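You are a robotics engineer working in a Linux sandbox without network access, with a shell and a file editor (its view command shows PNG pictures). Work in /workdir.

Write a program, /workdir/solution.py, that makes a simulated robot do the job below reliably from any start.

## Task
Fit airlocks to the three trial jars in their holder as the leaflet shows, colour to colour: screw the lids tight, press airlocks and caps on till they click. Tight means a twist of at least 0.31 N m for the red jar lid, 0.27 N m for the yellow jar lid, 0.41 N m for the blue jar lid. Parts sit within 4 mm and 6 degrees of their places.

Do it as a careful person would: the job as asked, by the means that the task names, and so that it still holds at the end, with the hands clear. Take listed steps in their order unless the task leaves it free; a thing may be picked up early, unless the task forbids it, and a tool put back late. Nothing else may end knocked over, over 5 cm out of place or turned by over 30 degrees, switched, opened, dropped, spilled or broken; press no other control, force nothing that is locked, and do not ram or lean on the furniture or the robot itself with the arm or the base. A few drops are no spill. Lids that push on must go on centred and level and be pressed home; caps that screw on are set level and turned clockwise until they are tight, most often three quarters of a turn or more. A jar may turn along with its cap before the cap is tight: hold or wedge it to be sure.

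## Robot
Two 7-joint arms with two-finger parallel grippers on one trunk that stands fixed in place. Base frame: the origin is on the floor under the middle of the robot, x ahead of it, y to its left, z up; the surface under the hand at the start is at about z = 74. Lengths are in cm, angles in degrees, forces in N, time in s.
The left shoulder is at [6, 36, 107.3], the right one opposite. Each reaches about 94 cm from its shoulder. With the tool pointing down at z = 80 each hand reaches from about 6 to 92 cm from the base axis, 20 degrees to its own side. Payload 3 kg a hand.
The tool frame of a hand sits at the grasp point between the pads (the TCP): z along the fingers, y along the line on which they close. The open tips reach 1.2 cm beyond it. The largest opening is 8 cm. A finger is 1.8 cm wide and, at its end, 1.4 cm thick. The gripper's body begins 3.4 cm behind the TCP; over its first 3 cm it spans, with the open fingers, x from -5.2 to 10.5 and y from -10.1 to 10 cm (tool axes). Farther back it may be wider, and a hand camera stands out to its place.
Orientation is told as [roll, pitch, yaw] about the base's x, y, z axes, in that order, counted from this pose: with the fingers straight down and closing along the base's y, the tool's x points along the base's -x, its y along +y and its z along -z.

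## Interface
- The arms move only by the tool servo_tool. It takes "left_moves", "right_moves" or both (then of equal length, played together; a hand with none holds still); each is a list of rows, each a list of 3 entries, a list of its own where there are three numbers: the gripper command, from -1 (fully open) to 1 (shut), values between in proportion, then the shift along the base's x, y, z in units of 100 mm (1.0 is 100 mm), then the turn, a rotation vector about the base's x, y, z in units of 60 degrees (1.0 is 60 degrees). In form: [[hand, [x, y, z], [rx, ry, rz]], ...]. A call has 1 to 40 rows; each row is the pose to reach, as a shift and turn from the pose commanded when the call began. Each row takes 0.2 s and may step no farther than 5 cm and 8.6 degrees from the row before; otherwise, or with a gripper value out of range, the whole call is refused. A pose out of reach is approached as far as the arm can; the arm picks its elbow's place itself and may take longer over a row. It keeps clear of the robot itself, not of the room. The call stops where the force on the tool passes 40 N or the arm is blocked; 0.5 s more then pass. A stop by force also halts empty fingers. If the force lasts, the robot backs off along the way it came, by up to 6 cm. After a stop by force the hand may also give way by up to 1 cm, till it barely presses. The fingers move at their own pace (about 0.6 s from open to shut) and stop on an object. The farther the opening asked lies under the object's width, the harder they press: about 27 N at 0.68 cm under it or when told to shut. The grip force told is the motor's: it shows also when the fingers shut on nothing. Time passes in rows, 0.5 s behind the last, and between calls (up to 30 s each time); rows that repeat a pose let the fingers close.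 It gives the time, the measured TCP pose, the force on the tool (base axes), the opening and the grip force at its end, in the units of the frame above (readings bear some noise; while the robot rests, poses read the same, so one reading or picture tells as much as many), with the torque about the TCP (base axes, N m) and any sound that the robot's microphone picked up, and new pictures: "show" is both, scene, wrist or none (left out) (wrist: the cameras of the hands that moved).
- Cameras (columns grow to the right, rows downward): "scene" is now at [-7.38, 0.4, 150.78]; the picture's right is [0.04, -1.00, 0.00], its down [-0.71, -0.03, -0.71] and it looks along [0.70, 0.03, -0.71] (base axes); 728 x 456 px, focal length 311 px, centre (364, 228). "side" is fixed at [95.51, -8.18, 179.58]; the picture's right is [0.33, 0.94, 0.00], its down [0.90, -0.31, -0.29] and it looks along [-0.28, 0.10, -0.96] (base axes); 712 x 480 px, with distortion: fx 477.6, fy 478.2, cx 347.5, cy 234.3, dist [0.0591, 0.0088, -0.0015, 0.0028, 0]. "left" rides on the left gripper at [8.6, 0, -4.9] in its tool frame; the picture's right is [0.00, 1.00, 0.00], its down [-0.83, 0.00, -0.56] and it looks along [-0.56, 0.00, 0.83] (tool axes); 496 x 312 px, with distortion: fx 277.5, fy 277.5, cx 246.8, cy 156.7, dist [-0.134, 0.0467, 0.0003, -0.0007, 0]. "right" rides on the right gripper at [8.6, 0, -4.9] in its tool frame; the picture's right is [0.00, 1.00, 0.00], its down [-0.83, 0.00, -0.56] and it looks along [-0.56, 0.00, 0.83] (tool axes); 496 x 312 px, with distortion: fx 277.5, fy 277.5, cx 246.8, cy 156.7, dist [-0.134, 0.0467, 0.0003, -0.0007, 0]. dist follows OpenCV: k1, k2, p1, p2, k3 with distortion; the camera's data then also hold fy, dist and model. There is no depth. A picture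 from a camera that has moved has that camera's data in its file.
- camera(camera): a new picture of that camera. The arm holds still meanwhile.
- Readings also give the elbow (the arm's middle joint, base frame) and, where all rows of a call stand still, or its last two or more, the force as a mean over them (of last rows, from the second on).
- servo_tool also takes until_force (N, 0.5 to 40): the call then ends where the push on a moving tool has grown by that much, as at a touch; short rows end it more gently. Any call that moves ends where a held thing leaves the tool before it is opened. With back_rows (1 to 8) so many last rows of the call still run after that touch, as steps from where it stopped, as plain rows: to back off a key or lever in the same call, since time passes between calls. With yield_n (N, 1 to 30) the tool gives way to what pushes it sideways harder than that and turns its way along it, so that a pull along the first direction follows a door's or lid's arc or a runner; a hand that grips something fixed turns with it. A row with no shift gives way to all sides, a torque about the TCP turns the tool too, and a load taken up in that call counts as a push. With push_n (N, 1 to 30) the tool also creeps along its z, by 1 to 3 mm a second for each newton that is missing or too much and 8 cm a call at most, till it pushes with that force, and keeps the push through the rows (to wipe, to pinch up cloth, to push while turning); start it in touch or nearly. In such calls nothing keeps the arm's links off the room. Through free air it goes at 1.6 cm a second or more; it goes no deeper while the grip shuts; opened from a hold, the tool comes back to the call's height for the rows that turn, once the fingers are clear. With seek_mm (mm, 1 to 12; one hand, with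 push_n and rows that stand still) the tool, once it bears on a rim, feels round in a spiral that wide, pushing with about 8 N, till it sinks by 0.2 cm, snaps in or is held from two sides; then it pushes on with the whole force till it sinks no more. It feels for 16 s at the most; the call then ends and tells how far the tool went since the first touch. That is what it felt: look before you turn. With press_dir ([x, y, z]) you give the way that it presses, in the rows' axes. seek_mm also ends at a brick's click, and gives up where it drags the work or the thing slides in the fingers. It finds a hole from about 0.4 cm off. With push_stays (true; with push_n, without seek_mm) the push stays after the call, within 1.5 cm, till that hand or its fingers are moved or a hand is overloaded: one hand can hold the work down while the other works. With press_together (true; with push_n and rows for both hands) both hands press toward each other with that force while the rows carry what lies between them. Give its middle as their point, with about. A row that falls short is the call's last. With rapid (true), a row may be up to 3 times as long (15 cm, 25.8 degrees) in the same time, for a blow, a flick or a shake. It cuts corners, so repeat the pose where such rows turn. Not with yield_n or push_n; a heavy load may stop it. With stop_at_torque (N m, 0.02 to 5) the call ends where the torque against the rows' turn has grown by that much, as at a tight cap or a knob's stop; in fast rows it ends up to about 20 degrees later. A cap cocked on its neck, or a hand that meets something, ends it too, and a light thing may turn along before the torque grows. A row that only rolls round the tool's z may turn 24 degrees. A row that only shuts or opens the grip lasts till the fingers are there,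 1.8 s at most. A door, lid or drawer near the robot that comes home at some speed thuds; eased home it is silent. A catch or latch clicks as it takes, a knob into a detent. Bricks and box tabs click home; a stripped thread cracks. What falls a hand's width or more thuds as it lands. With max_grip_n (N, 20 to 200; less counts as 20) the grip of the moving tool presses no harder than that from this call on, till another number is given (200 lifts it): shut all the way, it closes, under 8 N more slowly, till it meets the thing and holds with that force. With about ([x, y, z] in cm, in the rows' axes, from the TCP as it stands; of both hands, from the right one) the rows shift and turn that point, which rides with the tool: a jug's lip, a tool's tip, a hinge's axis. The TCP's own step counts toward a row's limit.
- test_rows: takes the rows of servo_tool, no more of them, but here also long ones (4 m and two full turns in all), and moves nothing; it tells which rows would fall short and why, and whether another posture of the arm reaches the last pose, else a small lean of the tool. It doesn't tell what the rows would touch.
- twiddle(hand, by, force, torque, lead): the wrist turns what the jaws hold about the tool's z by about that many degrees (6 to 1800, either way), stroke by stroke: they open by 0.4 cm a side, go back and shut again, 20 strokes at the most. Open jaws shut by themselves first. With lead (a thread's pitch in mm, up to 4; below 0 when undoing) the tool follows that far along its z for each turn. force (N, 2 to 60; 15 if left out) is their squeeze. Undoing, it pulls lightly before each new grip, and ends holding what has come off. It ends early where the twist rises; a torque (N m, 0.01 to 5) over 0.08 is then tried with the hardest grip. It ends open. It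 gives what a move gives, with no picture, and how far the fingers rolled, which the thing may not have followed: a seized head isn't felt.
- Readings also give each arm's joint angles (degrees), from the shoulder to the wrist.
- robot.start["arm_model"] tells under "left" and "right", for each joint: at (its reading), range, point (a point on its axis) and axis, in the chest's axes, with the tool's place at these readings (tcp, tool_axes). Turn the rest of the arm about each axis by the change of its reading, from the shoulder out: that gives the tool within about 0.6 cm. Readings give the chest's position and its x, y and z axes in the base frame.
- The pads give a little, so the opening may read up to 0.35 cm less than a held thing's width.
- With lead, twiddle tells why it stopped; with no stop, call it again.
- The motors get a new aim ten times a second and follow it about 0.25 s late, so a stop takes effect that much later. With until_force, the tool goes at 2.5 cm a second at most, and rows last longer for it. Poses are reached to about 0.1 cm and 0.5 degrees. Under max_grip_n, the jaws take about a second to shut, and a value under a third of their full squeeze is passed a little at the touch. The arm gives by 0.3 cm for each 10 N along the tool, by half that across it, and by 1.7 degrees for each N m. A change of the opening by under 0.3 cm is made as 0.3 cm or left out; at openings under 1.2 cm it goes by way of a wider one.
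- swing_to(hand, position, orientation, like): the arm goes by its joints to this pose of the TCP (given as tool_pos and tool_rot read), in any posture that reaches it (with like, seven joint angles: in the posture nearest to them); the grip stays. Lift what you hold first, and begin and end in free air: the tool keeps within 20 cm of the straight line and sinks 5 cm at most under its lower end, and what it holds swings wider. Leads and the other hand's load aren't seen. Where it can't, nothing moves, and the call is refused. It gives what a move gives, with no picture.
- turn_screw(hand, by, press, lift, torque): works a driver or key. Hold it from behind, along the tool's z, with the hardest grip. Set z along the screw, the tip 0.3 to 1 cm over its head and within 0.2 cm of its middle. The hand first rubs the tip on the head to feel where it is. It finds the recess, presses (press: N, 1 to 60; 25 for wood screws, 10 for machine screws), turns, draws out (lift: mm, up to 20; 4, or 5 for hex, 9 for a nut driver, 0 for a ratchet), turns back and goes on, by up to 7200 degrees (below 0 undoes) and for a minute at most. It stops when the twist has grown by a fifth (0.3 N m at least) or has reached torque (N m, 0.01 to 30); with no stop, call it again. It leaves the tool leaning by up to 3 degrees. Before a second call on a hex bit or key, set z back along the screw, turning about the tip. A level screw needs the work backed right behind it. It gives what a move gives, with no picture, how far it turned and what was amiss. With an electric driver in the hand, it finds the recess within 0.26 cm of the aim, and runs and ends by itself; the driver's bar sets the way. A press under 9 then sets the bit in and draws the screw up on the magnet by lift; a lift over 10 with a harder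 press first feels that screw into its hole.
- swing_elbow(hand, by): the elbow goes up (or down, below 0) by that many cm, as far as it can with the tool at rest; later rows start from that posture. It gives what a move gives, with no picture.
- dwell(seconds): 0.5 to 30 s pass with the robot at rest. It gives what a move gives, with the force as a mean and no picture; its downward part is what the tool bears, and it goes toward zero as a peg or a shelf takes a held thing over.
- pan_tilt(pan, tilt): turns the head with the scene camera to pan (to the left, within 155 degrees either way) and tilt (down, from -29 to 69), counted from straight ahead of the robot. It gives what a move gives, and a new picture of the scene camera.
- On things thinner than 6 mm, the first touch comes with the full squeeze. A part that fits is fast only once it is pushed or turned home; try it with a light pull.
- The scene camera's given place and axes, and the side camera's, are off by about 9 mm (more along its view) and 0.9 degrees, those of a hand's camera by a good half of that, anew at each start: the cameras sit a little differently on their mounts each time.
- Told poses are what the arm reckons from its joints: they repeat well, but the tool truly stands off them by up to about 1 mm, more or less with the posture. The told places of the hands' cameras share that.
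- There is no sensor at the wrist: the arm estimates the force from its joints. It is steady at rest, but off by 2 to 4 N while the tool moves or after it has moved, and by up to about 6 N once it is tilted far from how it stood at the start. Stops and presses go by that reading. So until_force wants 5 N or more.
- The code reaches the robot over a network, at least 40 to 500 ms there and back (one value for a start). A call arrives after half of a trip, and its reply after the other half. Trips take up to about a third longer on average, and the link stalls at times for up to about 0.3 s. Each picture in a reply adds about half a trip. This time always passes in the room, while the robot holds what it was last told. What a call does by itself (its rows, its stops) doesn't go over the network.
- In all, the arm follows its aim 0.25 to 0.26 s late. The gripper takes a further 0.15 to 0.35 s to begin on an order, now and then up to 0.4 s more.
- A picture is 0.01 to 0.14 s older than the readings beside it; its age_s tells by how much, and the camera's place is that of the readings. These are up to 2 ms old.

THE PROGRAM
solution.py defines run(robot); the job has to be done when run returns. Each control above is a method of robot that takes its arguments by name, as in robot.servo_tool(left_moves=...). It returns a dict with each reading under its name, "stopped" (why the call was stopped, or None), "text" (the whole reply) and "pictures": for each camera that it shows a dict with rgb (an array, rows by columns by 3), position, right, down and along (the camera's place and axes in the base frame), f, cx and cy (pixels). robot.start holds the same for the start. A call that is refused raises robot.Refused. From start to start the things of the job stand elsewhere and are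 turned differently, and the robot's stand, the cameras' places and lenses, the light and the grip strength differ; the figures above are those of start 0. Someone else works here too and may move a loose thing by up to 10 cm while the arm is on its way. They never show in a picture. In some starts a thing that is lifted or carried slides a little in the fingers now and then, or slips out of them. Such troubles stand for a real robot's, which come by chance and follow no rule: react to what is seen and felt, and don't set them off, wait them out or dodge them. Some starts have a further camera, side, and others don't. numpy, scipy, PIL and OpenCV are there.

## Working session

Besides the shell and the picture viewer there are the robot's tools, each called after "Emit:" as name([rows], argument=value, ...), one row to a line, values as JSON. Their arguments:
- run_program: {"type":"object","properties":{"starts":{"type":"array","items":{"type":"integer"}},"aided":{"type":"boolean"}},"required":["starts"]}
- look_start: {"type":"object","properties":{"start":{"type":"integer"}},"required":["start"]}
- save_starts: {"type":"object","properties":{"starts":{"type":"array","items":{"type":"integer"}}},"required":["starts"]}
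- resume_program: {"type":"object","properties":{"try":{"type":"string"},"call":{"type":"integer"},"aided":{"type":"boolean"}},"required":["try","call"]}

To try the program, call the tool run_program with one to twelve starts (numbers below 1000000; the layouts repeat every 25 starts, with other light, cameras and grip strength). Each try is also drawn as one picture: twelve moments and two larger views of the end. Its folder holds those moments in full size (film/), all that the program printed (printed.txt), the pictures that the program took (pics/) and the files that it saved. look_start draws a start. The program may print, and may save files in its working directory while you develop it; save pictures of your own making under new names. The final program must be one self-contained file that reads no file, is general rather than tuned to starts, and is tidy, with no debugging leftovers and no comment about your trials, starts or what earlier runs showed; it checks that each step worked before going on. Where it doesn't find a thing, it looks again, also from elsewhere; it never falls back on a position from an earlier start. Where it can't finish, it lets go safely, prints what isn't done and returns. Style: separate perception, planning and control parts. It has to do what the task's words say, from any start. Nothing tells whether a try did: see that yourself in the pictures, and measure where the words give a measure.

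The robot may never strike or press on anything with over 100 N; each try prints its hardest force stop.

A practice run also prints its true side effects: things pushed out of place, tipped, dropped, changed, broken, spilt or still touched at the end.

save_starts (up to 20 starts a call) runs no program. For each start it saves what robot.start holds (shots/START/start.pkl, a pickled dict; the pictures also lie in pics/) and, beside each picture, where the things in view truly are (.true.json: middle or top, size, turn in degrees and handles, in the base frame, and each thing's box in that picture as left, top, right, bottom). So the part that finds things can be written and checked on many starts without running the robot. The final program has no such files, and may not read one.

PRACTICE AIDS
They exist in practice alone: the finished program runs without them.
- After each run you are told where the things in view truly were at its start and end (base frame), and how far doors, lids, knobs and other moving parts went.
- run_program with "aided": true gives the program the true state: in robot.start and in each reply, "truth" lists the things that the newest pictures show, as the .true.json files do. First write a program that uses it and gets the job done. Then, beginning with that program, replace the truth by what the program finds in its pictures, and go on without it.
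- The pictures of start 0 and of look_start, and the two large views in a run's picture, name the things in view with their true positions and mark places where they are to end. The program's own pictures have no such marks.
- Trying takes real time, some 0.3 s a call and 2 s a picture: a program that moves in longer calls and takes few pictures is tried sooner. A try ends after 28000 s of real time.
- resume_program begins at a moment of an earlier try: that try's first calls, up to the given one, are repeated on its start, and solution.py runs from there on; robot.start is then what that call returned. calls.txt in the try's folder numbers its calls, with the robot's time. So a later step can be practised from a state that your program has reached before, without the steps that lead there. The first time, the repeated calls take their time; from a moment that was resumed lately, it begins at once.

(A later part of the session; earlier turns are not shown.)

Emit:
run_program(starts=[145,220,218,221,222,223,214,200,219,206], aided=true)

```text
start 145: the program ran to its end; ended at 871 s after 487 calls; force stops 0; side effects: none; picture: runs/026_start145/film.png
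truly, at the start (base frame, cm): red trial jar middle [75.2, 3.8, 80.4], turned -20.0 degrees; white float middle [79.2, -21.2, 75.0], turned 90.0 degrees; yellow trial jar middle [79.9, 31.2, 79.4], turned -30.0 degrees; white float middle [78.9, -28.6, 75.0], turned -89.0 degrees; blue trial jar middle [76.6, 21.1, 80.4], turned 172.0 degrees; white float middle [66.3, -31.6, 76.6], turned -107.0 degrees; red jar lid middle [62.8, 34.2, 75.9], turned -134.0 degrees; red airlock middle [68.7, -23.7, 78.2], turned -139.0 degrees; red airlock cap middle [73.8, -12.5, 75.6], turned -115.0 degrees; yellow jar lid middle [66.9, 20.3, 75.9], turned -96.0 degrees; yellow airlock middle [65.7, -23.6, 76.6], turned 4.0 degrees; yellow airlock cap middle [56.8, -29.1, 75.6], turned -39.0 degrees; blue jar lid middle [55.5, 25.5, 75.9], turned -90.0 degrees; blue airlock middle [65.6, -16.9, 76.7], turned -178.0 degrees; blue airlock cap middle [62.2, -36.4, 74.6], turned 89.0 degrees; jar holder middle [59.0, 1.0, 76.8], turned -90.0 degrees
truly, at the end (base frame, cm): red trial jar middle [59.6, 10.5, 81.4], turned 164.0 degrees; white float middle [59.7, 10.5, 90.8], turned -18.0 degrees; yellow trial jar middle [59.7, 1.0, 81.4], turned -51.0 degrees; white float middle [59.8, -8.7, 90.8], turned 97.0 degrees; blue trial jar middle [59.8, -8.6, 81.4], turned -129.0 degrees; white float middle [59.7, 1.0, 90.8], turned -31.0 degrees; red jar lid middle [59.6, 10.5, 86.6], turned -22.0 degrees; red airlock middle [59.6, 10.5, 89.6], turned -155.0 degrees; red airlock cap middle [59.6, 10.5, 93.2], turned 56.0 degrees; yellow jar lid middle [59.7, 1.0, 86.6], turned -178.0 degrees; yellow airlock middle [59.7, 1.0, 89.6], turned 136.0 degrees; yellow airlock cap middle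 [59.7, 1.0, 93.2], turned 112.0 degrees; blue jar lid middle [59.8, -8.6, 86.6], turned 70.0 degrees; blue airlock middle [59.8, -8.6, 89.6], turned -55.0 degrees; blue airlock cap middle [59.8, -8.6, 93.2], turned -114.0 degrees; straining cloth middle [62.0, -50.1, 76.0], its own corners [[58.6, -44.5, 74.1], [57.1, -54.5, 74.1], [64.2, -58.0, 74.1], [67.8, -40.5, 74.1]], 29% lying open
red stack: done
yellow stack: done
blue stack: done

start 220: the program ran to its end; ended at 900 s after 525 calls; force stops 0; side effects: none; picture: runs/026_start220/film.png
truly, at the start (base frame, cm): red trial jar middle [75.2, 3.8, 80.4], turned -20.0 degrees; white float middle [79.2, -21.2, 75.0], turned 90.0 degrees; yellow trial jar middle [79.9, 31.2, 79.4], turned -30.0 degrees; white float middle [78.9, -28.6, 75.0], turned -89.0 degrees; blue trial jar middle [76.6, 21.1, 80.4], turned 172.0 degrees; white float middle [66.3, -31.6, 76.6], turned -107.0 degrees; red jar lid middle [62.8, 34.2, 75.9], turned -134.0 degrees; red airlock middle [68.7, -23.7, 78.2], turned -139.0 degrees; red airlock cap middle [73.8, -12.5, 75.6], turned -115.0 degrees; yellow jar lid middle [66.9, 20.3, 75.9], turned -96.0 degrees; yellow airlock middle [65.7, -23.6, 76.6], turned 4.0 degrees; yellow airlock cap middle [56.8, -29.1, 75.6], turned -39.0 degrees; blue jar lid middle [55.5, 25.5, 75.9], turned -90.0 degrees; blue airlock middle [65.6, -16.9, 76.7], turned -178.0 degrees; blue airlock cap middle [62.2, -36.4, 74.6], turned 89.0 degrees; jar holder middle [59.0, 1.0, 76.8], turned -90.0 degrees
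truly, at the end (base frame, cm): red trial jar middle [59.9, 10.4, 81.4], turned 155.0 degrees; white float middle [59.6, 10.3, 90.8], turned -59.0 degrees; yellow trial jar middle [59.7, 0.8, 81.4], turned -51.0 degrees; white float middle [59.8, -8.5, 90.8], turned 68.0 degrees; blue trial jar middle [59.7, -8.6, 81.4], turned -97.0 degrees; white float middle [59.6, 0.8, 90.8], turned -31.0 degrees; red jar lid middle [59.9, 10.4, 86.6], turned -28.0 degrees; red airlock middle [59.9, 10.4, 89.6], turned -157.0 degrees; red airlock cap middle [59.9, 10.4, 93.2], turned 57.0 degrees; yellow jar lid middle [59.7, 0.8, 86.6], turned -178.0 degrees; yellow airlock middle [59.7, 0.8, 89.6], turned -172.0 degrees; yellow airlock cap middle [59.7, 0.8, 93.2], turned 112.0 degrees; blue jar lid middle [59.7, -8.6, 86.6], turned -9.0 degrees; blue airlock middle [59.7, -8.6, 89.6], turned -18.0 degrees; blue airlock cap middle [59.7, -8.6, 93.2], turned -115.0 degrees; straining cloth middle [62.0, -50.1, 76.0], its own corners [[58.6, -44.5, 74.1], [57.1, -54.5, 74.1], [64.2, -58.0, 74.1], [67.8, -40.5, 74.1]], 29% lying open
no clear way for the right hand to [ 81. -29.  80.]
red stack: done
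yellow stack: done
blue stack: done

start 218: the program ran to its end; ended at 939 s after 492 calls; force stops 0; side effects: none; picture: runs/026_start218/film.png
truly, at the start (base frame, cm): red trial jar middle [72.5, 17.0, 80.4], turned -90.0 degrees; white float middle [68.7, 1.4, 76.6], turned -112.0 degrees; yellow trial jar middle [79.3, 42.3, 79.4], turned 32.0 degrees; white float middle [64.5, -19.0, 76.6], turned -90.0 degrees; blue trial jar middle [75.7, 7.7, 80.4], turned 59.0 degrees; white float middle [64.5, -25.0, 76.6], turned -90.0 degrees; red jar lid middle [63.5, 35.0, 75.9], turned -90.0 degrees; red airlock middle [79.1, -17.5, 75.7], turned 5.0 degrees; red airlock cap middle [70.3, -5.5, 75.6], turned -119.0 degrees; yellow jar lid middle [69.0, 25.9, 75.9], turned -59.0 degrees; yellow airlock middle [69.2, -26.3, 76.6], turned -148.0 degrees; yellow airlock cap middle [46.1, 1.4, 74.6], turned 5.0 degrees; blue jar lid middle [59.6, 42.7, 75.4], turned -91.0 degrees; blue airlock middle [69.8, -12.8, 76.7], turned 1.0 degrees; blue airlock cap middle [58.9, -28.6, 75.4], turned 106.0 degrees; jar holder middle [59.0, 6.0, 76.8], turned -90.0 degrees
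truly, at the end (base frame, cm): red trial jar middle [59.7, 15.5, 81.4], turned 74.0 degrees; white float middle [59.7, 15.5, 90.8], turned -104.0 degrees; yellow trial jar middle [59.8, 5.9, 81.4], turned 2.0 degrees; white float middle [59.8, -3.5, 90.8], turned 119.0 degrees; blue trial jar middle [59.7, -3.5, 81.4], turned -113.0 degrees; white float middle [59.9, 5.9, 90.8], turned -127.0 degrees; red jar lid middle [59.7, 15.5, 86.6], turned 160.0 degrees; red airlock middle [59.7, 15.5, 89.6], turned -175.0 degrees; red airlock cap middle [59.7, 15.5, 93.2], turned -4.0 degrees; yellow jar lid middle [59.8, 5.9, 86.6], turned -55.0 degrees; yellow airlock middle [59.8, 5.9, 89.6], turned -37.0 degrees; yellow airlock cap middle [59.8, 5.9, 93.2], turned 44.0 degrees; blue jar lid middle [59.7, -3.5, 86.6], turned 0.0 degrees; blue airlock middle [59.7, -3.5, 89.6], turned -154.0 degrees; blue airlock cap middle [59.7, -3.5, 93.2], turned 2.0 degrees; straining cloth middle [62.0, -45.1, 76.0], its own corners [[58.6, -39.5, 74.1], [57.1, -49.5, 74.1], [64.2, -53.0, 74.1], [67.8, -35.5, 74.1]], 29% lying open
the red jar isn't where it was
red stack: done
yellow stack: done
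blue stack: done

start 221: the program ran to its end; ended at 814 s after 448 calls; force stops 1, the hardest at 40 N; side effects: none; picture: runs/026_start221/film.png
truly, at the start (base frame, cm): red trial jar middle [82.5, 12.0, 80.4], turned -90.0 degrees; white float middle [82.4, -14.2, 76.6], turned -149.0 degrees; yellow trial jar middle [90.3, 31.1, 79.4], turned -83.0 degrees; white float middle [74.5, -24.0, 76.6], turned -90.0 degrees; blue trial jar middle [81.6, 19.1, 80.4], turned -177.0 degrees; white float middle [76.8, -27.8, 76.6], turned -29.0 degrees; red jar lid middle [73.1, 34.4, 75.9], turned 149.0 degrees; red airlock middle [83.0, -24.0, 79.3], turned -90.0 degrees; red airlock cap middle [82.5, -7.0, 75.6], turned -90.0 degrees; yellow jar lid middle [73.5, 21.0, 75.9], turned -90.0 degrees; yellow airlock middle [83.0, -30.0, 79.3], turned -90.0 degrees; yellow airlock cap middle [55.0, -11.0, 74.6], turned -2.0 degrees; blue jar lid middle [62.0, 28.8, 75.9], turned -47.0 degrees; blue airlock middle [85.7, 1.0, 76.6], turned -52.0 degrees; blue airlock cap middle [63.9, -36.6, 74.6], turned -172.0 degrees
truly, at the end (base frame, cm): red trial jar middle [69.9, 10.3, 81.4], turned -27.0 degrees; white float middle [70.0, 0.8, 90.8], turned -104.0 degrees; yellow trial jar middle [69.9, 1.0, 81.4], turned 80.0 degrees; white float middle [69.9, -8.5, 90.8], turned 0.0 degrees; blue trial jar middle [70.0, -8.4, 81.4], turned 152.0 degrees; white float middle [69.9, 10.3, 90.8], turned 47.0 degrees; red jar lid middle [69.9, 10.3, 86.6], turned -42.0 degrees; red airlock middle [69.9, 10.3, 89.6], turned 38.0 degrees; red airlock cap middle [69.9, 10.3, 93.2], turned -90.0 degrees; yellow jar lid middle [69.9, 1.0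, 86.6], turned -172.0 degrees; yellow airlock middle [69.9, 1.0, 89.6], turned -52.0 degrees; yellow airlock cap middle [69.9, 1.0, 93.2], turned -25.0 degrees; blue jar lid middle [70.0, -8.4, 86.6], turned 164.0 degrees; blue airlock middle [70.0, -8.4, 89.6], turned -158.0 degrees; blue airlock cap middle [70.0, -8.4, 93.2], turned -21.0 degrees
red stack: done
yellow stack: done
blue stack: done

start 222: the program ran to its end; ended at 735 s after 414 calls; force stops 0; side effects: none; picture: runs/026_start222/film.png
truly, at the start (base frame, cm): red trial jar middle [80.2, 8.3, 80.4], turned -168.0 degrees; white float middle [78.7, -0.1, 76.6], turned 164.0 degrees; yellow trial jar middle [80.0, 37.9, 79.4], turned -125.0 degrees; white float middle [72.4, -24.6, 76.6], turned -98.0 degrees; blue trial jar middle [80.5, 19.3, 80.4], turned -3.0 degrees; white float middle [73.3, -32.7, 76.6], turned 138.0 degrees; red jar lid middle [69.5, 29.3, 75.9], turned -101.0 degrees; red airlock middle [83.2, -22.1, 77.3], turned -98.0 degrees; red airlock cap middle [69.3, -18.6, 75.6], turned 4.0 degrees; yellow jar lid middle [68.5, 21.0, 75.9], turned -90.0 degrees; yellow airlock middle [78.0, -30.0, 79.3], turned -90.0 degrees; yellow airlock cap middle [62.3, -18.7, 75.6], turned 65.0 degrees; blue jar lid middle [61.5, 34.8, 75.9], turned -106.0 degrees; blue airlock middle [73.3, -13.5, 76.6], turned 23.0 degrees; blue airlock cap middle [64.5, -33.9, 75.3], turned -113.0 degrees; jar holder middle [64.0, 1.0, 76.8], turned -90.0 degrees
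truly, at the end (base frame, cm): red trial jar middle [64.9, 10.4, 81.4], turned 119.0 degrees; white float middle [64.8, 1.1, 90.8], turned 74.0 degrees; yellow trial jar middle [64.9, 1.1, 81.4], turned -154.0 degrees; white float middle [65.0, -8.4, 90.8], turned 104.0 degrees; blue trial jar middle [65.0, -8.4, 81.4], turned -52.0 degrees; white float middle [64.8, 10.3, 90.8], turned -49.0 degrees; red jar lid middle [64.9, 10.4, 86.6], turned 166.0 degrees; red airlock middle [64.9, 10.4, 89.6], turned -130.0 degrees; red airlock cap middle [64.9, 10.4, 93.2], turned -168.0 degrees; yellow jar lid middle [64.9, 1.1, 86.6], turned -176.0 degrees; yellow airlock middle [64.9, 1.1, 89.6], turned -23.0 degrees; yellow airlock cap middle [64.9, 1.1, 93.2], turned 140.0 degrees; blue jar lid middle [65.0, -8.4, 86.6], turned 62.0 degrees; blue airlock middle [65.0, -8.4, 89.6], turned -72.0 degrees; blue airlock cap middle [65.0, -8.4, 93.2], turned -26.0 degrees; straining cloth middle [67.0, -50.1, 76.0], its own corners [[63.6, -44.5, 74.1], [62.1, -54.5, 74.1], [69.2, -58.0, 74.1], [72.9, -40.5, 74.1]], 29% lying open
red stack: done
yellow stack: done
blue stack: done

start 223: the program ran to its end; ended at 930 s after 453 calls; force stops 0; side effects: none; picture: runs/026_start223/film.png
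truly, at the start (base frame, cm): red trial jar middle [78.4, -3.5, 80.4], turned -102.0 degrees; white float middle [72.7, -16.4, 76.6], turned -29.0 degrees; yellow trial jar middle [78.2, 28.2, 80.4], turned 90.0 degrees; white float middle [70.6, -27.7, 76.6], turned -43.0 degrees; blue trial jar middle [77.9, 4.8, 80.4], turned 75.0 degrees; white float middle [71.1, -34.6, 76.6], turned 123.0 degrees; red jar lid middle [66.7, 25.3, 75.9], turned -88.0 degrees; red airlock middle [78.0, -29.0, 79.3], turned -90.0 degrees; red airlock cap middle [77.5, -12.0, 75.6], turned -90.0 degrees; yellow jar lid middle [68.5, 16.0, 75.9], turned -90.0 degrees; yellow airlock middle [78.0, -35.0, 79.3], turned -90.0 degrees; yellow airlock cap middle [55.0, -17.2, 75.2], turned -90.0 degrees; blue jar lid middle [56.1, 24.2, 75.9], turned 107.0 degrees; blue airlock middle [77.6, -17.3, 76.6], turned -72.0 degrees; blue airlock cap middle [60.2, -38.4, 75.5], turned 127.0 degrees; jar holder middle [64.0, -4.0, 76.8], turned -90.0 degrees
truly, at the end (base frame, cm): red trial jar middle [64.8, 5.4, 81.4], turned -64.0 degrees; white float middle [64.6, 5.4, 90.8], turned 151.0 degrees; yellow trial jar middle [64.7, -4.1, 81.4], turned -50.0 degrees; white float middle [64.7, -13.6, 90.8], turned -68.0 degrees; blue trial jar middle [64.7, -13.5, 81.4], turned 151.0 degrees; white float middle [64.6, -4.2, 90.8], turned -126.0 degrees; red jar lid middle [64.8, 5.4, 86.6], turned -176.0 degrees; red airlock middle [64.8, 5.4, 89.6], turned 37.0 degrees; red airlock cap middle [64.8, 5.4, 93.2], turned -90.0 degrees; yellow jar lid middle [64.7, -4.1, 86.6], turned -167.0 degrees; yellow airlock middle [64.7, -4.1, 89.6], turned -83.0 degrees; yellow airlock cap middle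 [64.7, -4.1, 93.2], turned -136.0 degrees; blue jar lid middle [64.7, -13.5, 86.6], turned 50.0 degrees; blue airlock middle [64.7, -13.5, 89.6], turned -45.0 degrees; blue airlock cap middle [64.7, -13.5, 93.2], turned 162.0 degrees; straining cloth middle [67.0, -55.1, 76.0], its own corners [[63.6, -49.5, 74.1], [62.1, -59.5, 74.1], [69.2, -63.0, 74.1], [72.8, -45.5, 74.1]], 29% lying open
the red lid isn't where it was
red stack: done
yellow stack: done
blue stack: done

start 214: the program ran to its end; ended at 892 s after 512 calls; force stops 0; side effects: none; picture: runs/026_start214/film.png
truly, at the start (base frame, cm): red trial jar middle [78.3, 2.7, 80.4], turned -139.0 degrees; white float middle [73.4, -10.6, 76.6], turned 75.0 degrees; yellow trial jar middle [78.5, 45.1, 76.8], turned 1.0 degrees; white float middle [73.4, -31.9, 76.6], turned 27.0 degrees; blue trial jar middle [77.5, 21.0, 80.4], turned -90.0 degrees; white float middle [83.9, -23.6, 75.0], turned 87.0 degrees; red jar lid middle [68.0, 33.9, 75.9], turned -178.0 degrees; red airlock middle [73.6, -23.9, 76.6], turned -179.0 degrees; red airlock cap middle [74.3, 14.8, 75.6], turned -97.0 degrees; yellow jar lid middle [68.5, 21.0, 75.9], turned -90.0 degrees; yellow airlock middle [92.7, -31.0, 75.7], turned -13.0 degrees; yellow airlock cap middle [61.5, -21.0, 75.6], turned 83.0 degrees; blue jar lid middle [53.4, 29.1, 75.5], turned -47.0 degrees; blue airlock middle [74.6, -17.6, 76.6], turned -17.0 degrees; blue airlock cap middle [67.9, -31.9, 75.6], turned 110.0 degrees; jar holder middle [64.0, 1.0, 76.8], turned -90.0 degrees
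truly, at the end (base frame, cm): red trial jar middle [65.0, 10.5, 81.4], turned 156.0 degrees; white float middle [65.1, 10.3, 90.8], turned 37.0 degrees; yellow trial jar middle [64.8, 1.2, 81.4], turned 58.0 degrees; white float middle [64.9, 1.1, 90.8], turned -167.0 degrees; blue trial jar middle [64.9, -8.7, 81.4], turned -128.0 degrees; white float middle [65.1, -8.5, 90.8], turned 161.0 degrees; red jar lid middle [65.0, 10.5, 86.6], turned -6.0 degrees; red airlock middle [65.0, 10.5, 89.6], turned -50.0 degrees; red airlock cap middle [65.0, 10.5, 93.2], turned -69.0 degrees; yellow jar lid middle [64.8, 1.2, 86.6], turned -165.0 degrees; yellow airlock middle [64.8, 1.2, 89.6], turned 105.0 degrees; yellow airlock cap middle [64.8, 1.2, 93.2], turned 144.0 degrees; blue jar lid middle [64.9, -8.7, 86.6], turned 150.0 degrees; blue airlock middle [64.9, -8.7, 89.6], turned -15.0 degrees; blue airlock cap middle [64.9, -8.7, 93.3], turned -159.0 degrees; straining cloth middle [67.0, -50.1, 76.0], its own corners [[63.6, -44.5, 74.1], [62.1, -54.5, 74.1], [69.2, -58.0, 74.1], [72.8, -40.5, 74.1]], 29% lying open
red stack: done
yellow stack: done
blue stack: done

start 200: the program ran to its end; ended at 930 s after 524 calls; force stops 0; side effects: none; picture: runs/026_start200/film.png
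truly, at the start (base frame, cm): red trial jar middle [73.8, 16.3, 80.4], turned 172.0 degrees; white float middle [84.0, -11.3, 75.1], turned -92.0 degrees; yellow trial jar middle [90.6, 33.3, 76.7], turned -91.0 degrees; white float middle [76.6, -30.6, 75.1], turned 2.0 degrees; blue trial jar middle [77.5, 26.0, 80.4], turned -90.0 degrees; white float middle [72.1, -22.7, 76.6], turned 26.0 degrees; red jar lid middle [68.5, 37.9, 75.9], turned -17.0 degrees; red airlock middle [78.0, -19.0, 79.3], turned -90.0 degrees; red airlock cap middle [75.7, -9.3, 75.6], turned 15.0 degrees; yellow jar lid middle [68.5, 26.0, 75.9], turned -90.0 degrees; yellow airlock middle [94.2, -26.4, 75.7], turned -5.0 degrees; yellow airlock cap middle [62.8, -12.4, 75.6], turned 103.0 degrees; blue jar lid middle [55.6, 34.6, 75.9], turned 12.0 degrees; blue airlock middle [83.0, 5.1, 76.3], turned 15.0 degrees; blue airlock cap middle [50.5, -2.9, 74.6], turned 40.0 degrees; jar holder middle [64.0, 6.0, 76.8], turned -90.0 degrees
truly, at the end (base frame, cm): red trial jar middle [64.9, 15.5, 81.4], turned -118.0 degrees; white float middle [64.7, 6.0, 90.8], turned -116.0 degrees; yellow trial jar middle [64.8, 6.1, 81.4], turned -77.0 degrees; white float middle [65.0, -3.5, 90.8], turned -137.0 degrees; blue trial jar middle [64.9, -3.5, 81.4], turned 127.0 degrees; white float middle [64.8, 15.4, 90.8], turned 93.0 degrees; red jar lid middle [64.9, 15.5, 86.6], turned -78.0 degrees; red airlock middle [64.9, 15.5, 89.6], turned -82.0 degrees; red airlock cap middle [64.9, 15.5, 93.2], turned -69.0 degrees; yellow jar lid middle [64.8, 6.1, 86.6], turned -166.0 degrees; yellow airlock middle [64.8, 6.1, 89.6], turned -85.0 degrees; yellow airlock cap middle [64.8,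 6.1, 93.2], turned 87.0 degrees; blue jar lid middle [64.9, -3.5, 86.6], turned 15.0 degrees; blue airlock middle [64.9, -3.5, 89.6], turned 19.0 degrees; blue airlock cap middle [64.9, -3.5, 93.2], turned 11.0 degrees
the red cap isn't where it was
the hand met something on its way to the blue airlock
red stack: done
yellow stack: done
blue stack: done

start 219: the program ran to its end; ended at 935 s after 506 calls; force stops 0; side effects: none; picture: runs/026_start219/film.png
truly, at the start (base frame, cm): red trial jar middle [72.5, 17.0, 80.4], turned -90.0 degrees; white float middle [72.1, 8.6, 76.6], turned 143.0 degrees; yellow trial jar middle [80.7, 34.8, 79.4], turned 27.0 degrees; white float middle [67.8, -17.3, 76.6], turned 64.0 degrees; blue trial jar middle [75.0, 26.1, 80.4], turned -89.0 degrees; white float middle [67.6, -23.9, 76.6], turned -29.0 degrees; red jar lid middle [63.3, 36.8, 75.9], turned -30.0 degrees; red airlock middle [76.8, -19.1, 76.6], turned -118.0 degrees; red airlock cap middle [67.9, 0.7, 75.6], turned -179.0 degrees; yellow jar lid middle [63.5, 26.0, 75.9], turned -90.0 degrees; yellow airlock middle [72.8, -35.5, 75.7], turned 83.0 degrees; yellow airlock cap middle [59.5, -23.7, 75.6], turned -16.0 degrees; blue jar lid middle [54.5, 36.4, 75.9], turned -14.0 degrees; blue airlock middle [79.5, -4.3, 75.9], turned 22.0 degrees; blue airlock cap middle [43.4, -7.2, 74.6], turned 173.0 degrees; jar holder middle [59.0, 6.0, 76.8], turned -90.0 degrees
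truly, at the end (base frame, cm): red trial jar middle [59.9, 15.5, 81.4], turned -149.0 degrees; white float middle [60.1, 15.5, 90.8], turned -119.0 degrees; yellow trial jar middle [59.9, 5.9, 81.4], turned -4.0 degrees; white float middle [59.8, 5.8, 90.8], turned -79.0 degrees; blue trial jar middle [59.8, -3.5, 81.4], turned 48.0 degrees; white float middle [59.9, -3.6, 90.8], turned 105.0 degrees; red jar lid middle [59.9, 15.5, 86.6], turned -136.0 degrees; red airlock middle [59.9, 15.5, 89.6], turned -179.0 degrees; red airlock cap middle [59.9, 15.5, 93.3], turned -92.0 degrees; yellow jar lid middle [59.9, 5.9, 86.6], turned -169.0 degrees; yellow airlock middle [59.9, 5.9, 89.6], turned -151.0 degrees; yellow airlock cap middle [59.9, 5.9, 93.2], turned -69.0 degrees; blue jar lid middle [59.8, -3.5, 86.6], turned -54.0 degrees; blue airlock middle [59.8, -3.5, 89.6], turned -148.0 degrees; blue airlock cap middle [59.8, -3.5, 93.2], turned 135.0 degrees; straining cloth middle [62.0, -45.1, 76.0], its own corners [[58.6, -39.5, 74.1], [57.1, -49.5, 74.1], [64.2, -53.0, 74.1], [67.8, -35.5, 74.1]], 29% lying open
the red cap isn't where it was
red stack: done
yellow stack: done
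blue stack: done

start 206: the program ran to its end; ended at 896 s after 500 calls; force stops 0; side effects: none; picture: runs/026_start206/film.png
truly, at the start (base frame, cm): red trial jar middle [77.5, 6.1, 80.4], turned 102.0 degrees; white float middle [73.7, -13.5, 76.6], turned 112.0 degrees; yellow trial jar middle [77.2, 43.2, 76.8], turned -2.0 degrees; white float middle [69.5, -21.7, 76.6], turned 117.0 degrees; blue trial jar middle [79.8, 20.6, 80.4], turned -3.0 degrees; white float middle [84.9, -23.3, 75.0], turned -95.0 degrees; red jar lid middle [67.1, 32.2, 75.9], turned -54.0 degrees; red airlock middle [69.1, -28.0, 76.6], turned -115.0 degrees; red airlock cap middle [76.5, -3.7, 75.6], turned -2.0 degrees; yellow jar lid middle [68.5, 21.0, 75.9], turned -90.0 degrees; yellow airlock middle [91.5, -34.3, 75.7], turned 174.0 degrees; yellow airlock cap middle [64.8, -35.8, 74.6], turned -47.0 degrees; blue jar lid middle [56.6, 30.6, 75.9], turned -45.0 degrees; blue airlock middle [79.7, -14.8, 76.6], turned -82.0 degrees; blue airlock cap middle [49.8, -6.7, 74.6], turned 149.0 degrees; straining cloth middle [67.0, -50.1, 76.0], its own corners [[63.6, -44.5, 74.1], [62.1, -54.5, 74.1], [69.2, -58.0, 74.1], [72.8, -40.5, 74.1]], 29% lying open
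truly, at the end (base frame, cm): red trial jar middle [64.8, 10.5, 81.4], turned 159.0 degrees; white float middle [65.1, -8.7, 90.8], turned 105.0 degrees; yellow trial jar middle [65.0, 0.9, 81.4], turned 172.0 degrees; white float middle [65.1, 0.9, 90.8], turned -152.0 degrees; blue trial jar middle [65.0, -8.6, 81.4], turned -57.0 degrees; white float middle [64.8, 10.4, 90.8], turned -90.0 degrees; red jar lid middle [64.8, 10.5, 86.6], turned 119.0 degrees; red airlock middle [64.8, 10.5, 89.6], turned -39.0 degrees; red airlock cap middle [64.8, 10.5, 93.2], turned 96.0 degrees; yellow jar lid middle [65.0, 0.9, 86.6], turned -155.0 degrees; yellow airlock middle [65.0, 0.9, 89.6], turned -100.0 degrees; yellow airlock cap middle [65.0, 0.9, 93.3], turned 17.0 degrees; blue jar lid middle [65.0, -8.6, 86.6], turned -33.0 degrees; blue airlock middle [65.0, -8.6, 89.6], turned -62.0 degrees; blue airlock cap middle [65.0, -8.6, 93.2], turned 22.0 degrees; straining cloth middle [67.0, -50.1, 76.0], its own corners [[63.6, -44.5, 74.1], [62.1, -54.5, 74.1], [69.2, -58.0, 74.1], [72.8, -40.5, 74.1]], 29% lying open
red stack: done
yellow stack: done
blue stack: done
```

```bash
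cd /workdir; for d in runs/026_*; do echo $d snaps $(grep -c "heard.*snap" $d/dev.txt) refused $(grep -c REFUSED $d/dev.txt) taps $(grep "feel 7 short" $d/dev.txt | awk '{for(i=1;i<=NF;i++) if($i=="short") s=$(i+1); if (s>1.2) c++} END {print c+0}') press $(grep -c "feel 8 short" $d/dev.txt) other $(grep heard $d/dev.txt | grep -vc snap); done; grep -B8 -A6 "no clear way" runs/026_start220/dev.txt | cut -c1-190; echo; grep -B6 -A6 "stopped" runs/026_start221/dev.txt | cut -c1-220; echo; grep -B8 -A8 "met something" runs/026_start200/dev.txt | cut -c1-190
```

```text
runs/026_start145 snaps 6 refused 1 taps 0 press 0 other 0
runs/026_start200 snaps 6 refused 3 taps 0 press 0 other 0
runs/026_start206 snaps 6 refused 2 taps 1 press 0 other 0
runs/026_start214 snaps 6 refused 5 taps 1 press 0 other 0
runs/026_start218 snaps 6 refused 0 taps 0 press 0 other 0
runs/026_start219 snaps 6 refused 0 taps 1 press 0 other 0
runs/026_start220 snaps 6 refused 2 taps 0 press 0 other 0
runs/026_start221 snaps 6 refused 0 taps 0 press 0 other 0
runs/026_start222 snaps 6 refused 2 taps 0 press 0 other 0
runs/026_start223 snaps 6 refused 3 taps 0 press 0 other 0
[324 562s w1086]  held v57 yellow airlock r0.63 at [59.73  0.75 93.91] t0.6 ERR[-0.07  0.05  0.01] t1 moved [0.05 0.04 0.05] 0.6 w3.13
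[326 566s w1095]   feel 7 short 0.50 [59.08  0.75 92.24] F [-5.5 -1.4  2.8] yellow airlock r0.63 at [59.68  0.71 89.8 ] t0.4 ERR[-0.02  0.11  0.  ] t1
[327 569s w1105] heard snap
[327 569s w1105]   feel 22 short 1.45 [59.12  0.84 92.09] F [-5.7  0.   4.5] yellow airlock r0.63 at [59.73  0.8  89.65] t0.5 ERR[0.03 0.1  0.05] t0
[330 572s w1111]  fitted v58+0 yellow airlock r0.73 at [59.68  0.89 89.6 ] t0.1 ERR[-0.02  0.09  0.  ] t0 moved [-0.02  0.17  0.  ]
[330 572s w1111]  base v58 yellow/3 r0.70 [59.72  0.86] moved [0.02 0.14] ERR[0.02 0.06]
[330 572s w1113] PLAN 1.2s white float -> blue right cost 1.76 open 3.7 w2.1 off [0.7 0.  1.7] slant 90 lean 8
[331 575s w1115]  way 0.5s free -0.5 n2
[331 575s w1115] PRINT no clear way for the right hand to [ 81. -29.  80.]
[333 578s w1118]  way 0.4s free 1.6 n4
[377 647s w1208]  fitted v59+17 red lid r0.59 at [59.87 10.42 86.6 ] t0.1 ERR[-0.03  0.02 -0.  ] t0 moved [-0.24  0.1  -0.  ]
[377 647s w1209]  review white float r0.38 at [60.05 10.45 92.3 ] t16.5 ERR[-19.15  31.65  17.3 ] t90
[377 647s w1209]  fitted v59+17 yellow lid r0.59 at [59.7   0.82 86.6 ] t0.0 ERR[-0.    0.02  0.  ] t0 moved [-0.01 -0.08  0.  ]
[377 647s w1210]  review white float r0.43 at [59.63  0.8  92.56] t27.4 ERR[-19.57  22.    17.56] t90
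[377 647s w1210]  fitted v59+17 blue lid r0.61 at [59.66 -8.57 86.59] t0.1 ERR[-0.04  0.03 -0.01] t0 moved [-0.28  0.09 -0.01]

      white float r0.78 at [ 76.79 -27.78  76.65] t0.0 ERR[-0.01  0.02  0.05] t0
[41 68s w140] PLAN 7.2s red cap -> None right cost 1.00 open 5.5 w3.9 off [0.  0.  0.9] slant 10 lean 10
[45 106s w174]  rest v18 red cap r0.92 at [82.38 -6.95 75.6 ] t0.0 ERR[-0.12  0.05  0.  ] t0 moved [-0.13  0.01  0.  ] 0
[47 109s w176]   feel 10 short 0.05 [82.42 -6.92 76.52] F [ 0.6  0.4 -1.2] None
[48 111s w179]   shut 3.80/3.90 F40.1
[50 113s w184]  held v19 red cap r0.85 at [82.25 -6.99 78.69] t0.3 ERR[-0.15  0.11 -0.01] t1 moved [-0.04  0.01 -0.11] 0.1 w3.8
[54 123s w201] stopped servo_tool stopped in row 9 (right hand): the force on the tool passed its limit at 40 N (the readings are from after the stop); the commanded pose is now the measured one
[54 123s w201]   feel 6 short 0.53 [ 53.88 -26.95  75.43] F [ 0.7  1.9 -0.6] red cap r0.85 at [ 53.97 -26.94  74.63] t0.2 ERR[0.27 0.06 0.03] t1
[56 126s w222] PLAN 18.2s blue airlock -> None left cost 2.87 open 4.9 w3.3 off [ 0.7  0.  -0.8] slant 110 lean 21
[59 149s w238]  way 0.1s free 3.0 n2
[63 157s w246]  rest v20 blue airlock r0.59 at [85.73  1.03 76.65] t90.0 ERR[0.03 0.03 0.05] t90 moved [-0.04 -0.03  0.  ] 1
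[65 160s w249]   feel 10 short 0.10 [85.06  1.56 77.4 ] F [ 0.6  1.8 -1. ] None
[66 162s w251]   shut 3.16/3.30 F39.7

[285 522s w982]   tw -0.09 0.3 [-3.4, 0.4, 4.6] 30.0 126.0
[286 523s w987]   tw -0.17 0.38 [-2.9, -0.3, 4.2] 25.0 126.0
[287 524s w991]   tw -0.36 0.71 [-2.4, 0.6, 4.1] 20.0 126.0
[288 526s w995]   tw -0.47 0.73 [-2.7, 0.8, 4.1] 15.0 126.0
[293 531s w1006]  base v53 blue/2 r0.91 [65.  -3.5] moved [-0.01 -0.1 ] ERR[ 0.1 -0. ]
[293 531s w1007] PLAN 0.4s blue airlock -> blue left cost 0.43 open 4.9 w3.3 off [0.  0.  2.4] slant 40 lean 21
[299 544s w1021]  rest v54 blue airlock r0.74 at [83.26  4.73 76.21] t60.7 ERR[0.06 0.03 0.01] t62 moved [ 0.2  -0.33 -0.  ] 8
[302 548s w1025]   feel 10 short 2.35 [79.78  2.52 81.54] F [-0.5 -0.6 -0.7] None
[303 549s w1026] PRINT the hand met something on its way to the blue airlock
[313 570s w1056] find_parts 0s v55..58 1/1 
      blue airlock r0.60 at [83.26  4.77 76.18] t62.5 ERR[ 0.06  0.07 -0.02] t62
[313 570s w1057] PLAN 0.4s blue airlock -> blue left cost 0.40 open 4.9 w3.3 off [0.  0.  2.4] slant 50 lean 14
[317 576s w1064]  rest v59 blue airlock r0.73 at [83.28  4.72 76.18] t62.5 ERR[ 0.08  0.02 -0.02] t62 moved [ 0.02 -0.04  0.  ] 1
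[319 579s w1068]   feel 10 short 0.10 [81.58  3.58 77.32] F [-1.3  1.6  1.5] None
[320 581s w1072]   shut 3.24/3.30 F28.1
[325 588s w1086]  held v60 blue airlock r0.79 at [65.12 -3.55 94.  ] t0.2 ERR[ 0.12  0.05 -0.  ] t1 moved [-0.02  0.02 -0.02] 0.4 w3.24
[325 588s w1086]  base v60 blue/2 r0.91 [65.16 -3.4 ] moved [0.16 0.1 ] ERR[0.26 0.1 ]
```

```bash
cd /workdir && cat src/5_room.py src/0_base.py
```

```text
# ======================================================================== planning: the arms and the room

LINK_RADIUS = 5.8


class Kinematics:
    """Forward and inverse kinematics of one arm, for many poses at once."""

    def __init__(self, start, side):
        model = start["arm_model"][side]
        chest = np.array(start["chest position"], float)
        axes = np.array(start["chest axes"], float).T
        self.zero = np.radians(model["at"])
        self.low, self.high = np.radians(model["range"]).T
        self.points = np.array(model["point"]) @ axes.T + chest
        self.axes = unit(np.array(model["axis"]) @ axes.T)
        self.tcp = axes @ model["tcp"] + chest
        self.tool = orthonormal(axes @ np.array(model["tool_axes"]).T)
        self.cross = [np.cross(np.eye(3), a) for a in self.axes]
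        self.bulge = 1 if side == "right" else -1
        self.wound = self.low[6] + 0.25 if self.axes[6] @ self.tool[:, 2] > 0 else self.high[6] - 0.25  # to screw from

    def forward(self, q):
        """TCP, tool axes, and each joint's point and axis for joint angles q (n x 7)."""
        change = np.atleast_2d(q) - self.zero
        rot = np.tile(np.eye(3), (len(change), 1, 1))
        shift = np.zeros((len(change), 3))
        points, axes = [], []
        for k, (point, axis, cross) in enumerate(zip(self.points, self.axes, self.cross)):
            points.append(rot @ point + shift)
            axes.append(rot @ axis)
            angle = change[:, k, None, None]
            rot = rot @ (np.eye(3) + np.sin(angle) * cross + (1 - np.cos(angle)) * (cross @ cross))
            shift = points[-1] - rot @ point
        return rot @ self.tcp + shift, rot @ self.tool, np.stack(points, 1), np.stack(axes, 1)

    def links(self, q):
        """The middles of balls of LINK_RADIUS that fill the wrist and the forearm."""
        tcp, tool, points, axes = self.forward(q)
        wrist, bulge, forearm = points[:, 5], 7 * self.bulge * axes[:, 5], -axes[:, 4]
        forearm = forearm * np.sign(np.sum(forearm * (points[:, 3] - wrist), 1, keepdims=True))
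        head = tcp - 22 * tool[..., 2]
        return np.stack([head, (head + wrist) / 2, wrist, wrist + bulge, wrist + bulge + 7 * forearm,
                         wrist + bulge / 2 + 14 * forearm, wrist + 21 * forearm, wrist + 28 * forearm], 1)

    def margin(self, q):
        """Degrees left to the nearest joint stop."""
        return np.degrees(np.minimum(q - self.low, self.high - q).min(-1))

    def strain(self, q):
        """How awkward a posture is: joints near their stops, the elbow swung far out or folded, the wrist straight."""
        room = np.degrees(np.minimum(q - self.low, self.high - q))
        return ((np.clip(1 - room / 35, 0, None) ** 2).sum(-1) + 0.12 * q[..., 2] ** 2
                + ramp(np.degrees(q[..., 3]), 138, 165) + ramp(np.degrees(q[..., 5]), 30, 0) ** 2)

    def track(self, q, pos, rot, steps=30, relax=True):
        """Joint angles near q that reach the poses, and whether they do."""
        q = np.array(q, float)
        for step in range(steps + 1):
            tcp, tool, points, axes = self.forward(q)
            error = np.c_[(pos - tcp) / 30, Rot.from_matrix(rot @ tool.transpose(0, 2, 1)).as_rotvec()]
            if step == steps:
                break
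            jac = np.concatenate([np.cross(axes, tcp[:, None] - points) / 30, axes], 2)
            inverse = jac @ np.linalg.inv(jac.transpose(0, 2, 1) @ jac + 2e-3 * np.eye(6))
            move = (inverse @ error[..., None])[..., 0]
            if relax and step < steps - 5:
                zone = np.radians(35)
                ease = np.clip(1 - (q - self.low) / zone, 0, None) - np.clip(1 - (self.high - q) / zone, 0, None)
                ease[:, 2] -= 0.08 * q[:, 2]
                ease[:, 5] += ramp(np.degrees(q[:, 5]), 30, 0)
                move += 0.6 * (ease - (inverse @ (jac.transpose(0, 2, 1) @ ease[..., None]))[..., 0])
            move *= np.minimum(1, 0.5 / (np.abs(move).max(1, keepdims=True) + 1e-9))
            q = np.clip(q + move, self.low + 0.02, self.high - 0.02)
        return q, (np.linalg.norm(error[:, :3], axis=1) < 0.005) & (np.linalg.norm(error[:, 3:], axis=1) < 0.01)

    def solve(self, pos, rot):
        """The easiest posture for each pose, and its strain (infinite where out of reach)."""
        pos, rot = np.reshape(pos, (-1, 3)), np.reshape(rot, (-1, 3, 3))
        seeds = np.radians([[20, 30, 0, 95, 0, 55, roll] for roll in (-160, -45, 70)])
        n = len(pos)
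        q, reached = self.track(np.repeat(seeds, n, 0), np.tile(pos, (3, 1)), np.tile(rot, (3, 1, 1)))
        strain = np.where(reached, self.strain(q), np.inf).reshape(3, n)
        best = strain.argmin(0)
        return q.reshape(3, n, 7)[best, np.arange(n)], strain[best, np.arange(n)]


def surface(boxes, step):
    """Points on the outside of some boxes."""
    clouds = []
    for low, high in boxes:
        cloud = grid(*(np.linspace(a, b, int(np.ceil((b - a) / step)) + 1) for a, b in zip(low, high)))
        clouds.append(cloud[np.any(np.isclose(cloud, low) | np.isclose(cloud, high), 1)])
    return np.concatenate(clouds)


PALM_POINTS, FINGER_POINTS = surface(PALM, 1.8), surface(FINGER, 0.75)


def finger_points(openings):
    one = FINGER_POINTS + np.multiply.outer(openings, Y)[..., None, :] / 2
    return np.concatenate([one, one * [1, -1, 1]], -2)


def box_distance(thing, size, points):
    x, y, z = np.moveaxis(np.abs(thing.local(points)) - size / 2, -1, 0)
    outside = np.sqrt(np.maximum(x, 0) ** 2 + np.maximum(y, 0) ** 2 + np.maximum(z, 0) ** 2)
    return outside + np.minimum(np.maximum(np.maximum(x, y), z), 0)


class Room:
    """What the hands have to keep clear of: the bench's fixtures and the given parts."""

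    def __init__(self, bench, parts):
        self.bench = bench
        self.solids = [(part.hull(), part.distance) for part in parts]
        for thing, size in bench.blocks:
            self.solids.append((thing.world(corners(-size / 2, size / 2)), partial(box_distance, thing, size)))

    def height(self, points):
        """Of the lowest point of each set, over the table and the mat."""
        height = points[..., 2] - TABLE
        low = height < MAT_SIZE[2] + 3
        height -= MAT_SIZE[2] * ~low
        height[low] = np.minimum(height[low], box_distance(self.bench.mat, MAT_SIZE, points[low]))
        return height.min(-1)

    def leaflet_distance(self, points):
        """The leaflet counts as solid from its face back to the wall."""
        leaflet = self.bench.leaflet
        local, ahead = leaflet.local(points), (points - leaflet.centre) @ unit(leaflet.rot[:, 0] * [1, 1, 0])
        sheet = np.maximum(-local[..., 0], np.abs(local[..., 1]) - LEAFLET_SIZE[1] / 2)
        top = leaflet.world(LEAFLET_SIZE * UP / 2)[2]
        return np.minimum(np.maximum(sheet, points[..., 2] - top) - LEAFLET_SIZE[0], WALL_BEHIND_LEAFLET - ahead)

    def distance(self, points, most):
        """From each set of points to the nearest thing that stands on the table, up to a limit."""
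        near, spread = np.minimum(self.leaflet_distance(points), most), np.moveaxis(points, -1, 0).copy()
        low, high = spread.min((1, 2)), spread.max((1, 2))
        for hull, distance in self.solids:
            first, last = hull.min(0) - most, hull.max(0) + most
            if np.all((first < high) & (last > low)):
                close = np.all((spread > first[:, None, None]) & (spread < last[:, None, None]), 0)
                near[close] = np.minimum(near[close], distance(points[close]))
        return near.min(-1)

    def gap(self, points, most):
        return np.minimum(self.distance(points, most), self.height(points))

    def hand_room(self, positions, rots, openings, most=1.5):
        """How much room the hand has at each pose; below 0 it touches something."""
        fingers, palm = (placed(points, positions, rots) for points in (finger_points(openings), PALM_POINTS))
        room = np.where(self.height(fingers) < 0.1, -np.inf, self.height(palm) - 0.25)
        rest = room > 0
        if rest.any():
            near = np.minimum(self.distance(fingers[rest], most), self.distance(palm[rest], most + 0.3) - 0.3)
            room[rest] = np.minimum(room[rest], near)
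        return room

    def link_room(self, kinematics, q, most=3.0):
        return self.gap(kinematics.links(q), most + LINK_RADIUS) - LINK_RADIUS


class UnseenRoom(Room):
    """The room before the first look: all that is lower than a finished stack counts as taken."""

    def __init__(self):
        pass

    def gap(self, points, most):
        return points[..., 2].min(-1) - (TABLE + 18)
"""Fits lids, airlocks, floats and caps to three trial jars in their holder.

Lengths are in cm, angles in degrees unless said otherwise, all in the robot's base frame.
The file runs from geometry and the kit's shapes over perception, planning and control to the job.
"""
import warnings
from collections import Counter
from contextlib import suppress
from copy import copy
from dataclasses import dataclass, field, replace
from functools import cache, cached_property, partial
from itertools import chain, pairwise, product

import cv2
import numpy as np
from scipy.spatial.transform import Rotation as Rot

# ======================================================================== geometry

X, Y, UP = np.eye(3)
TOOL_DOWN = np.diag([-1.0, 1.0, -1.0])
HALF_ROLL = np.diag([-1.0, -1.0, 1.0])


def unit(v):
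    v = np.asarray(v, float)
    return v / np.linalg.norm(v, axis=-1, keepdims=True)


def orthonormal(m):
    u, _, vt = np.linalg.svd(m)
    return u @ vt


def turn(axis, degrees):
    """Rotation matrices about an axis."""
    return Rot.from_rotvec(np.multiply.outer(np.radians(degrees), axis)).as_matrix()


def angle_between(a, b):
    return np.degrees(np.arccos(np.clip(np.sum(a * b, -1), -1, 1)))


def bearing(v):
    return np.degrees(np.arctan2(v[1], v[0]))


def shortest_turn(a, b):
    """The rotation that takes one direction to another."""
    return Rot.align_vectors([b], [a])[0].as_matrix()


def frame_along(axis):
    """Axes whose z is the given direction."""
    x = unit(np.cross(Y if abs(axis[1]) < 0.9 else X, axis))
    return np.column_stack([x, np.cross(axis, x), axis])


def tool_axes(heading, lean=0.0):
    """A tool that points down, its fingers leaning toward the heading, its camera behind them."""
    return turn(UP, heading) @ turn(Y, -lean) @ TOOL_DOWN


def directions(count, lowest=-1.0):
    """Evenly spread unit vectors, from straight up down to the given z."""
    k = np.arange(count)
    z = np.linspace(1, lowest, count)
    return np.column_stack([np.sqrt(1 - z * z) * np.cos(2.4 * k), np.sqrt(1 - z * z) * np.sin(2.4 * k), z])


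def grid(*ranges):
    return np.stack(np.meshgrid(*ranges, indexing="ij"), -1).reshape(-1, len(ranges))


def corners(low, high):
    return grid(*zip(low, high)).astype(float)


def circles(profile, count=48):
    """Points on the circles (height, radius) round the z axis."""
    a = np.arange(count) * 2 * np.pi / count
    return np.concatenate([np.column_stack([r * np.cos(a), r * np.sin(a), np.full(count, t)]) for t, r in profile])


def placed(points, positions, rots):
    """The points of a rigid thing, at each of its poses."""
    return points @ rots.transpose(0, 2, 1) + positions[:, None]


def ramp(value, low, high):
    return np.clip((value - low) / (high - low), 0, 1)
```

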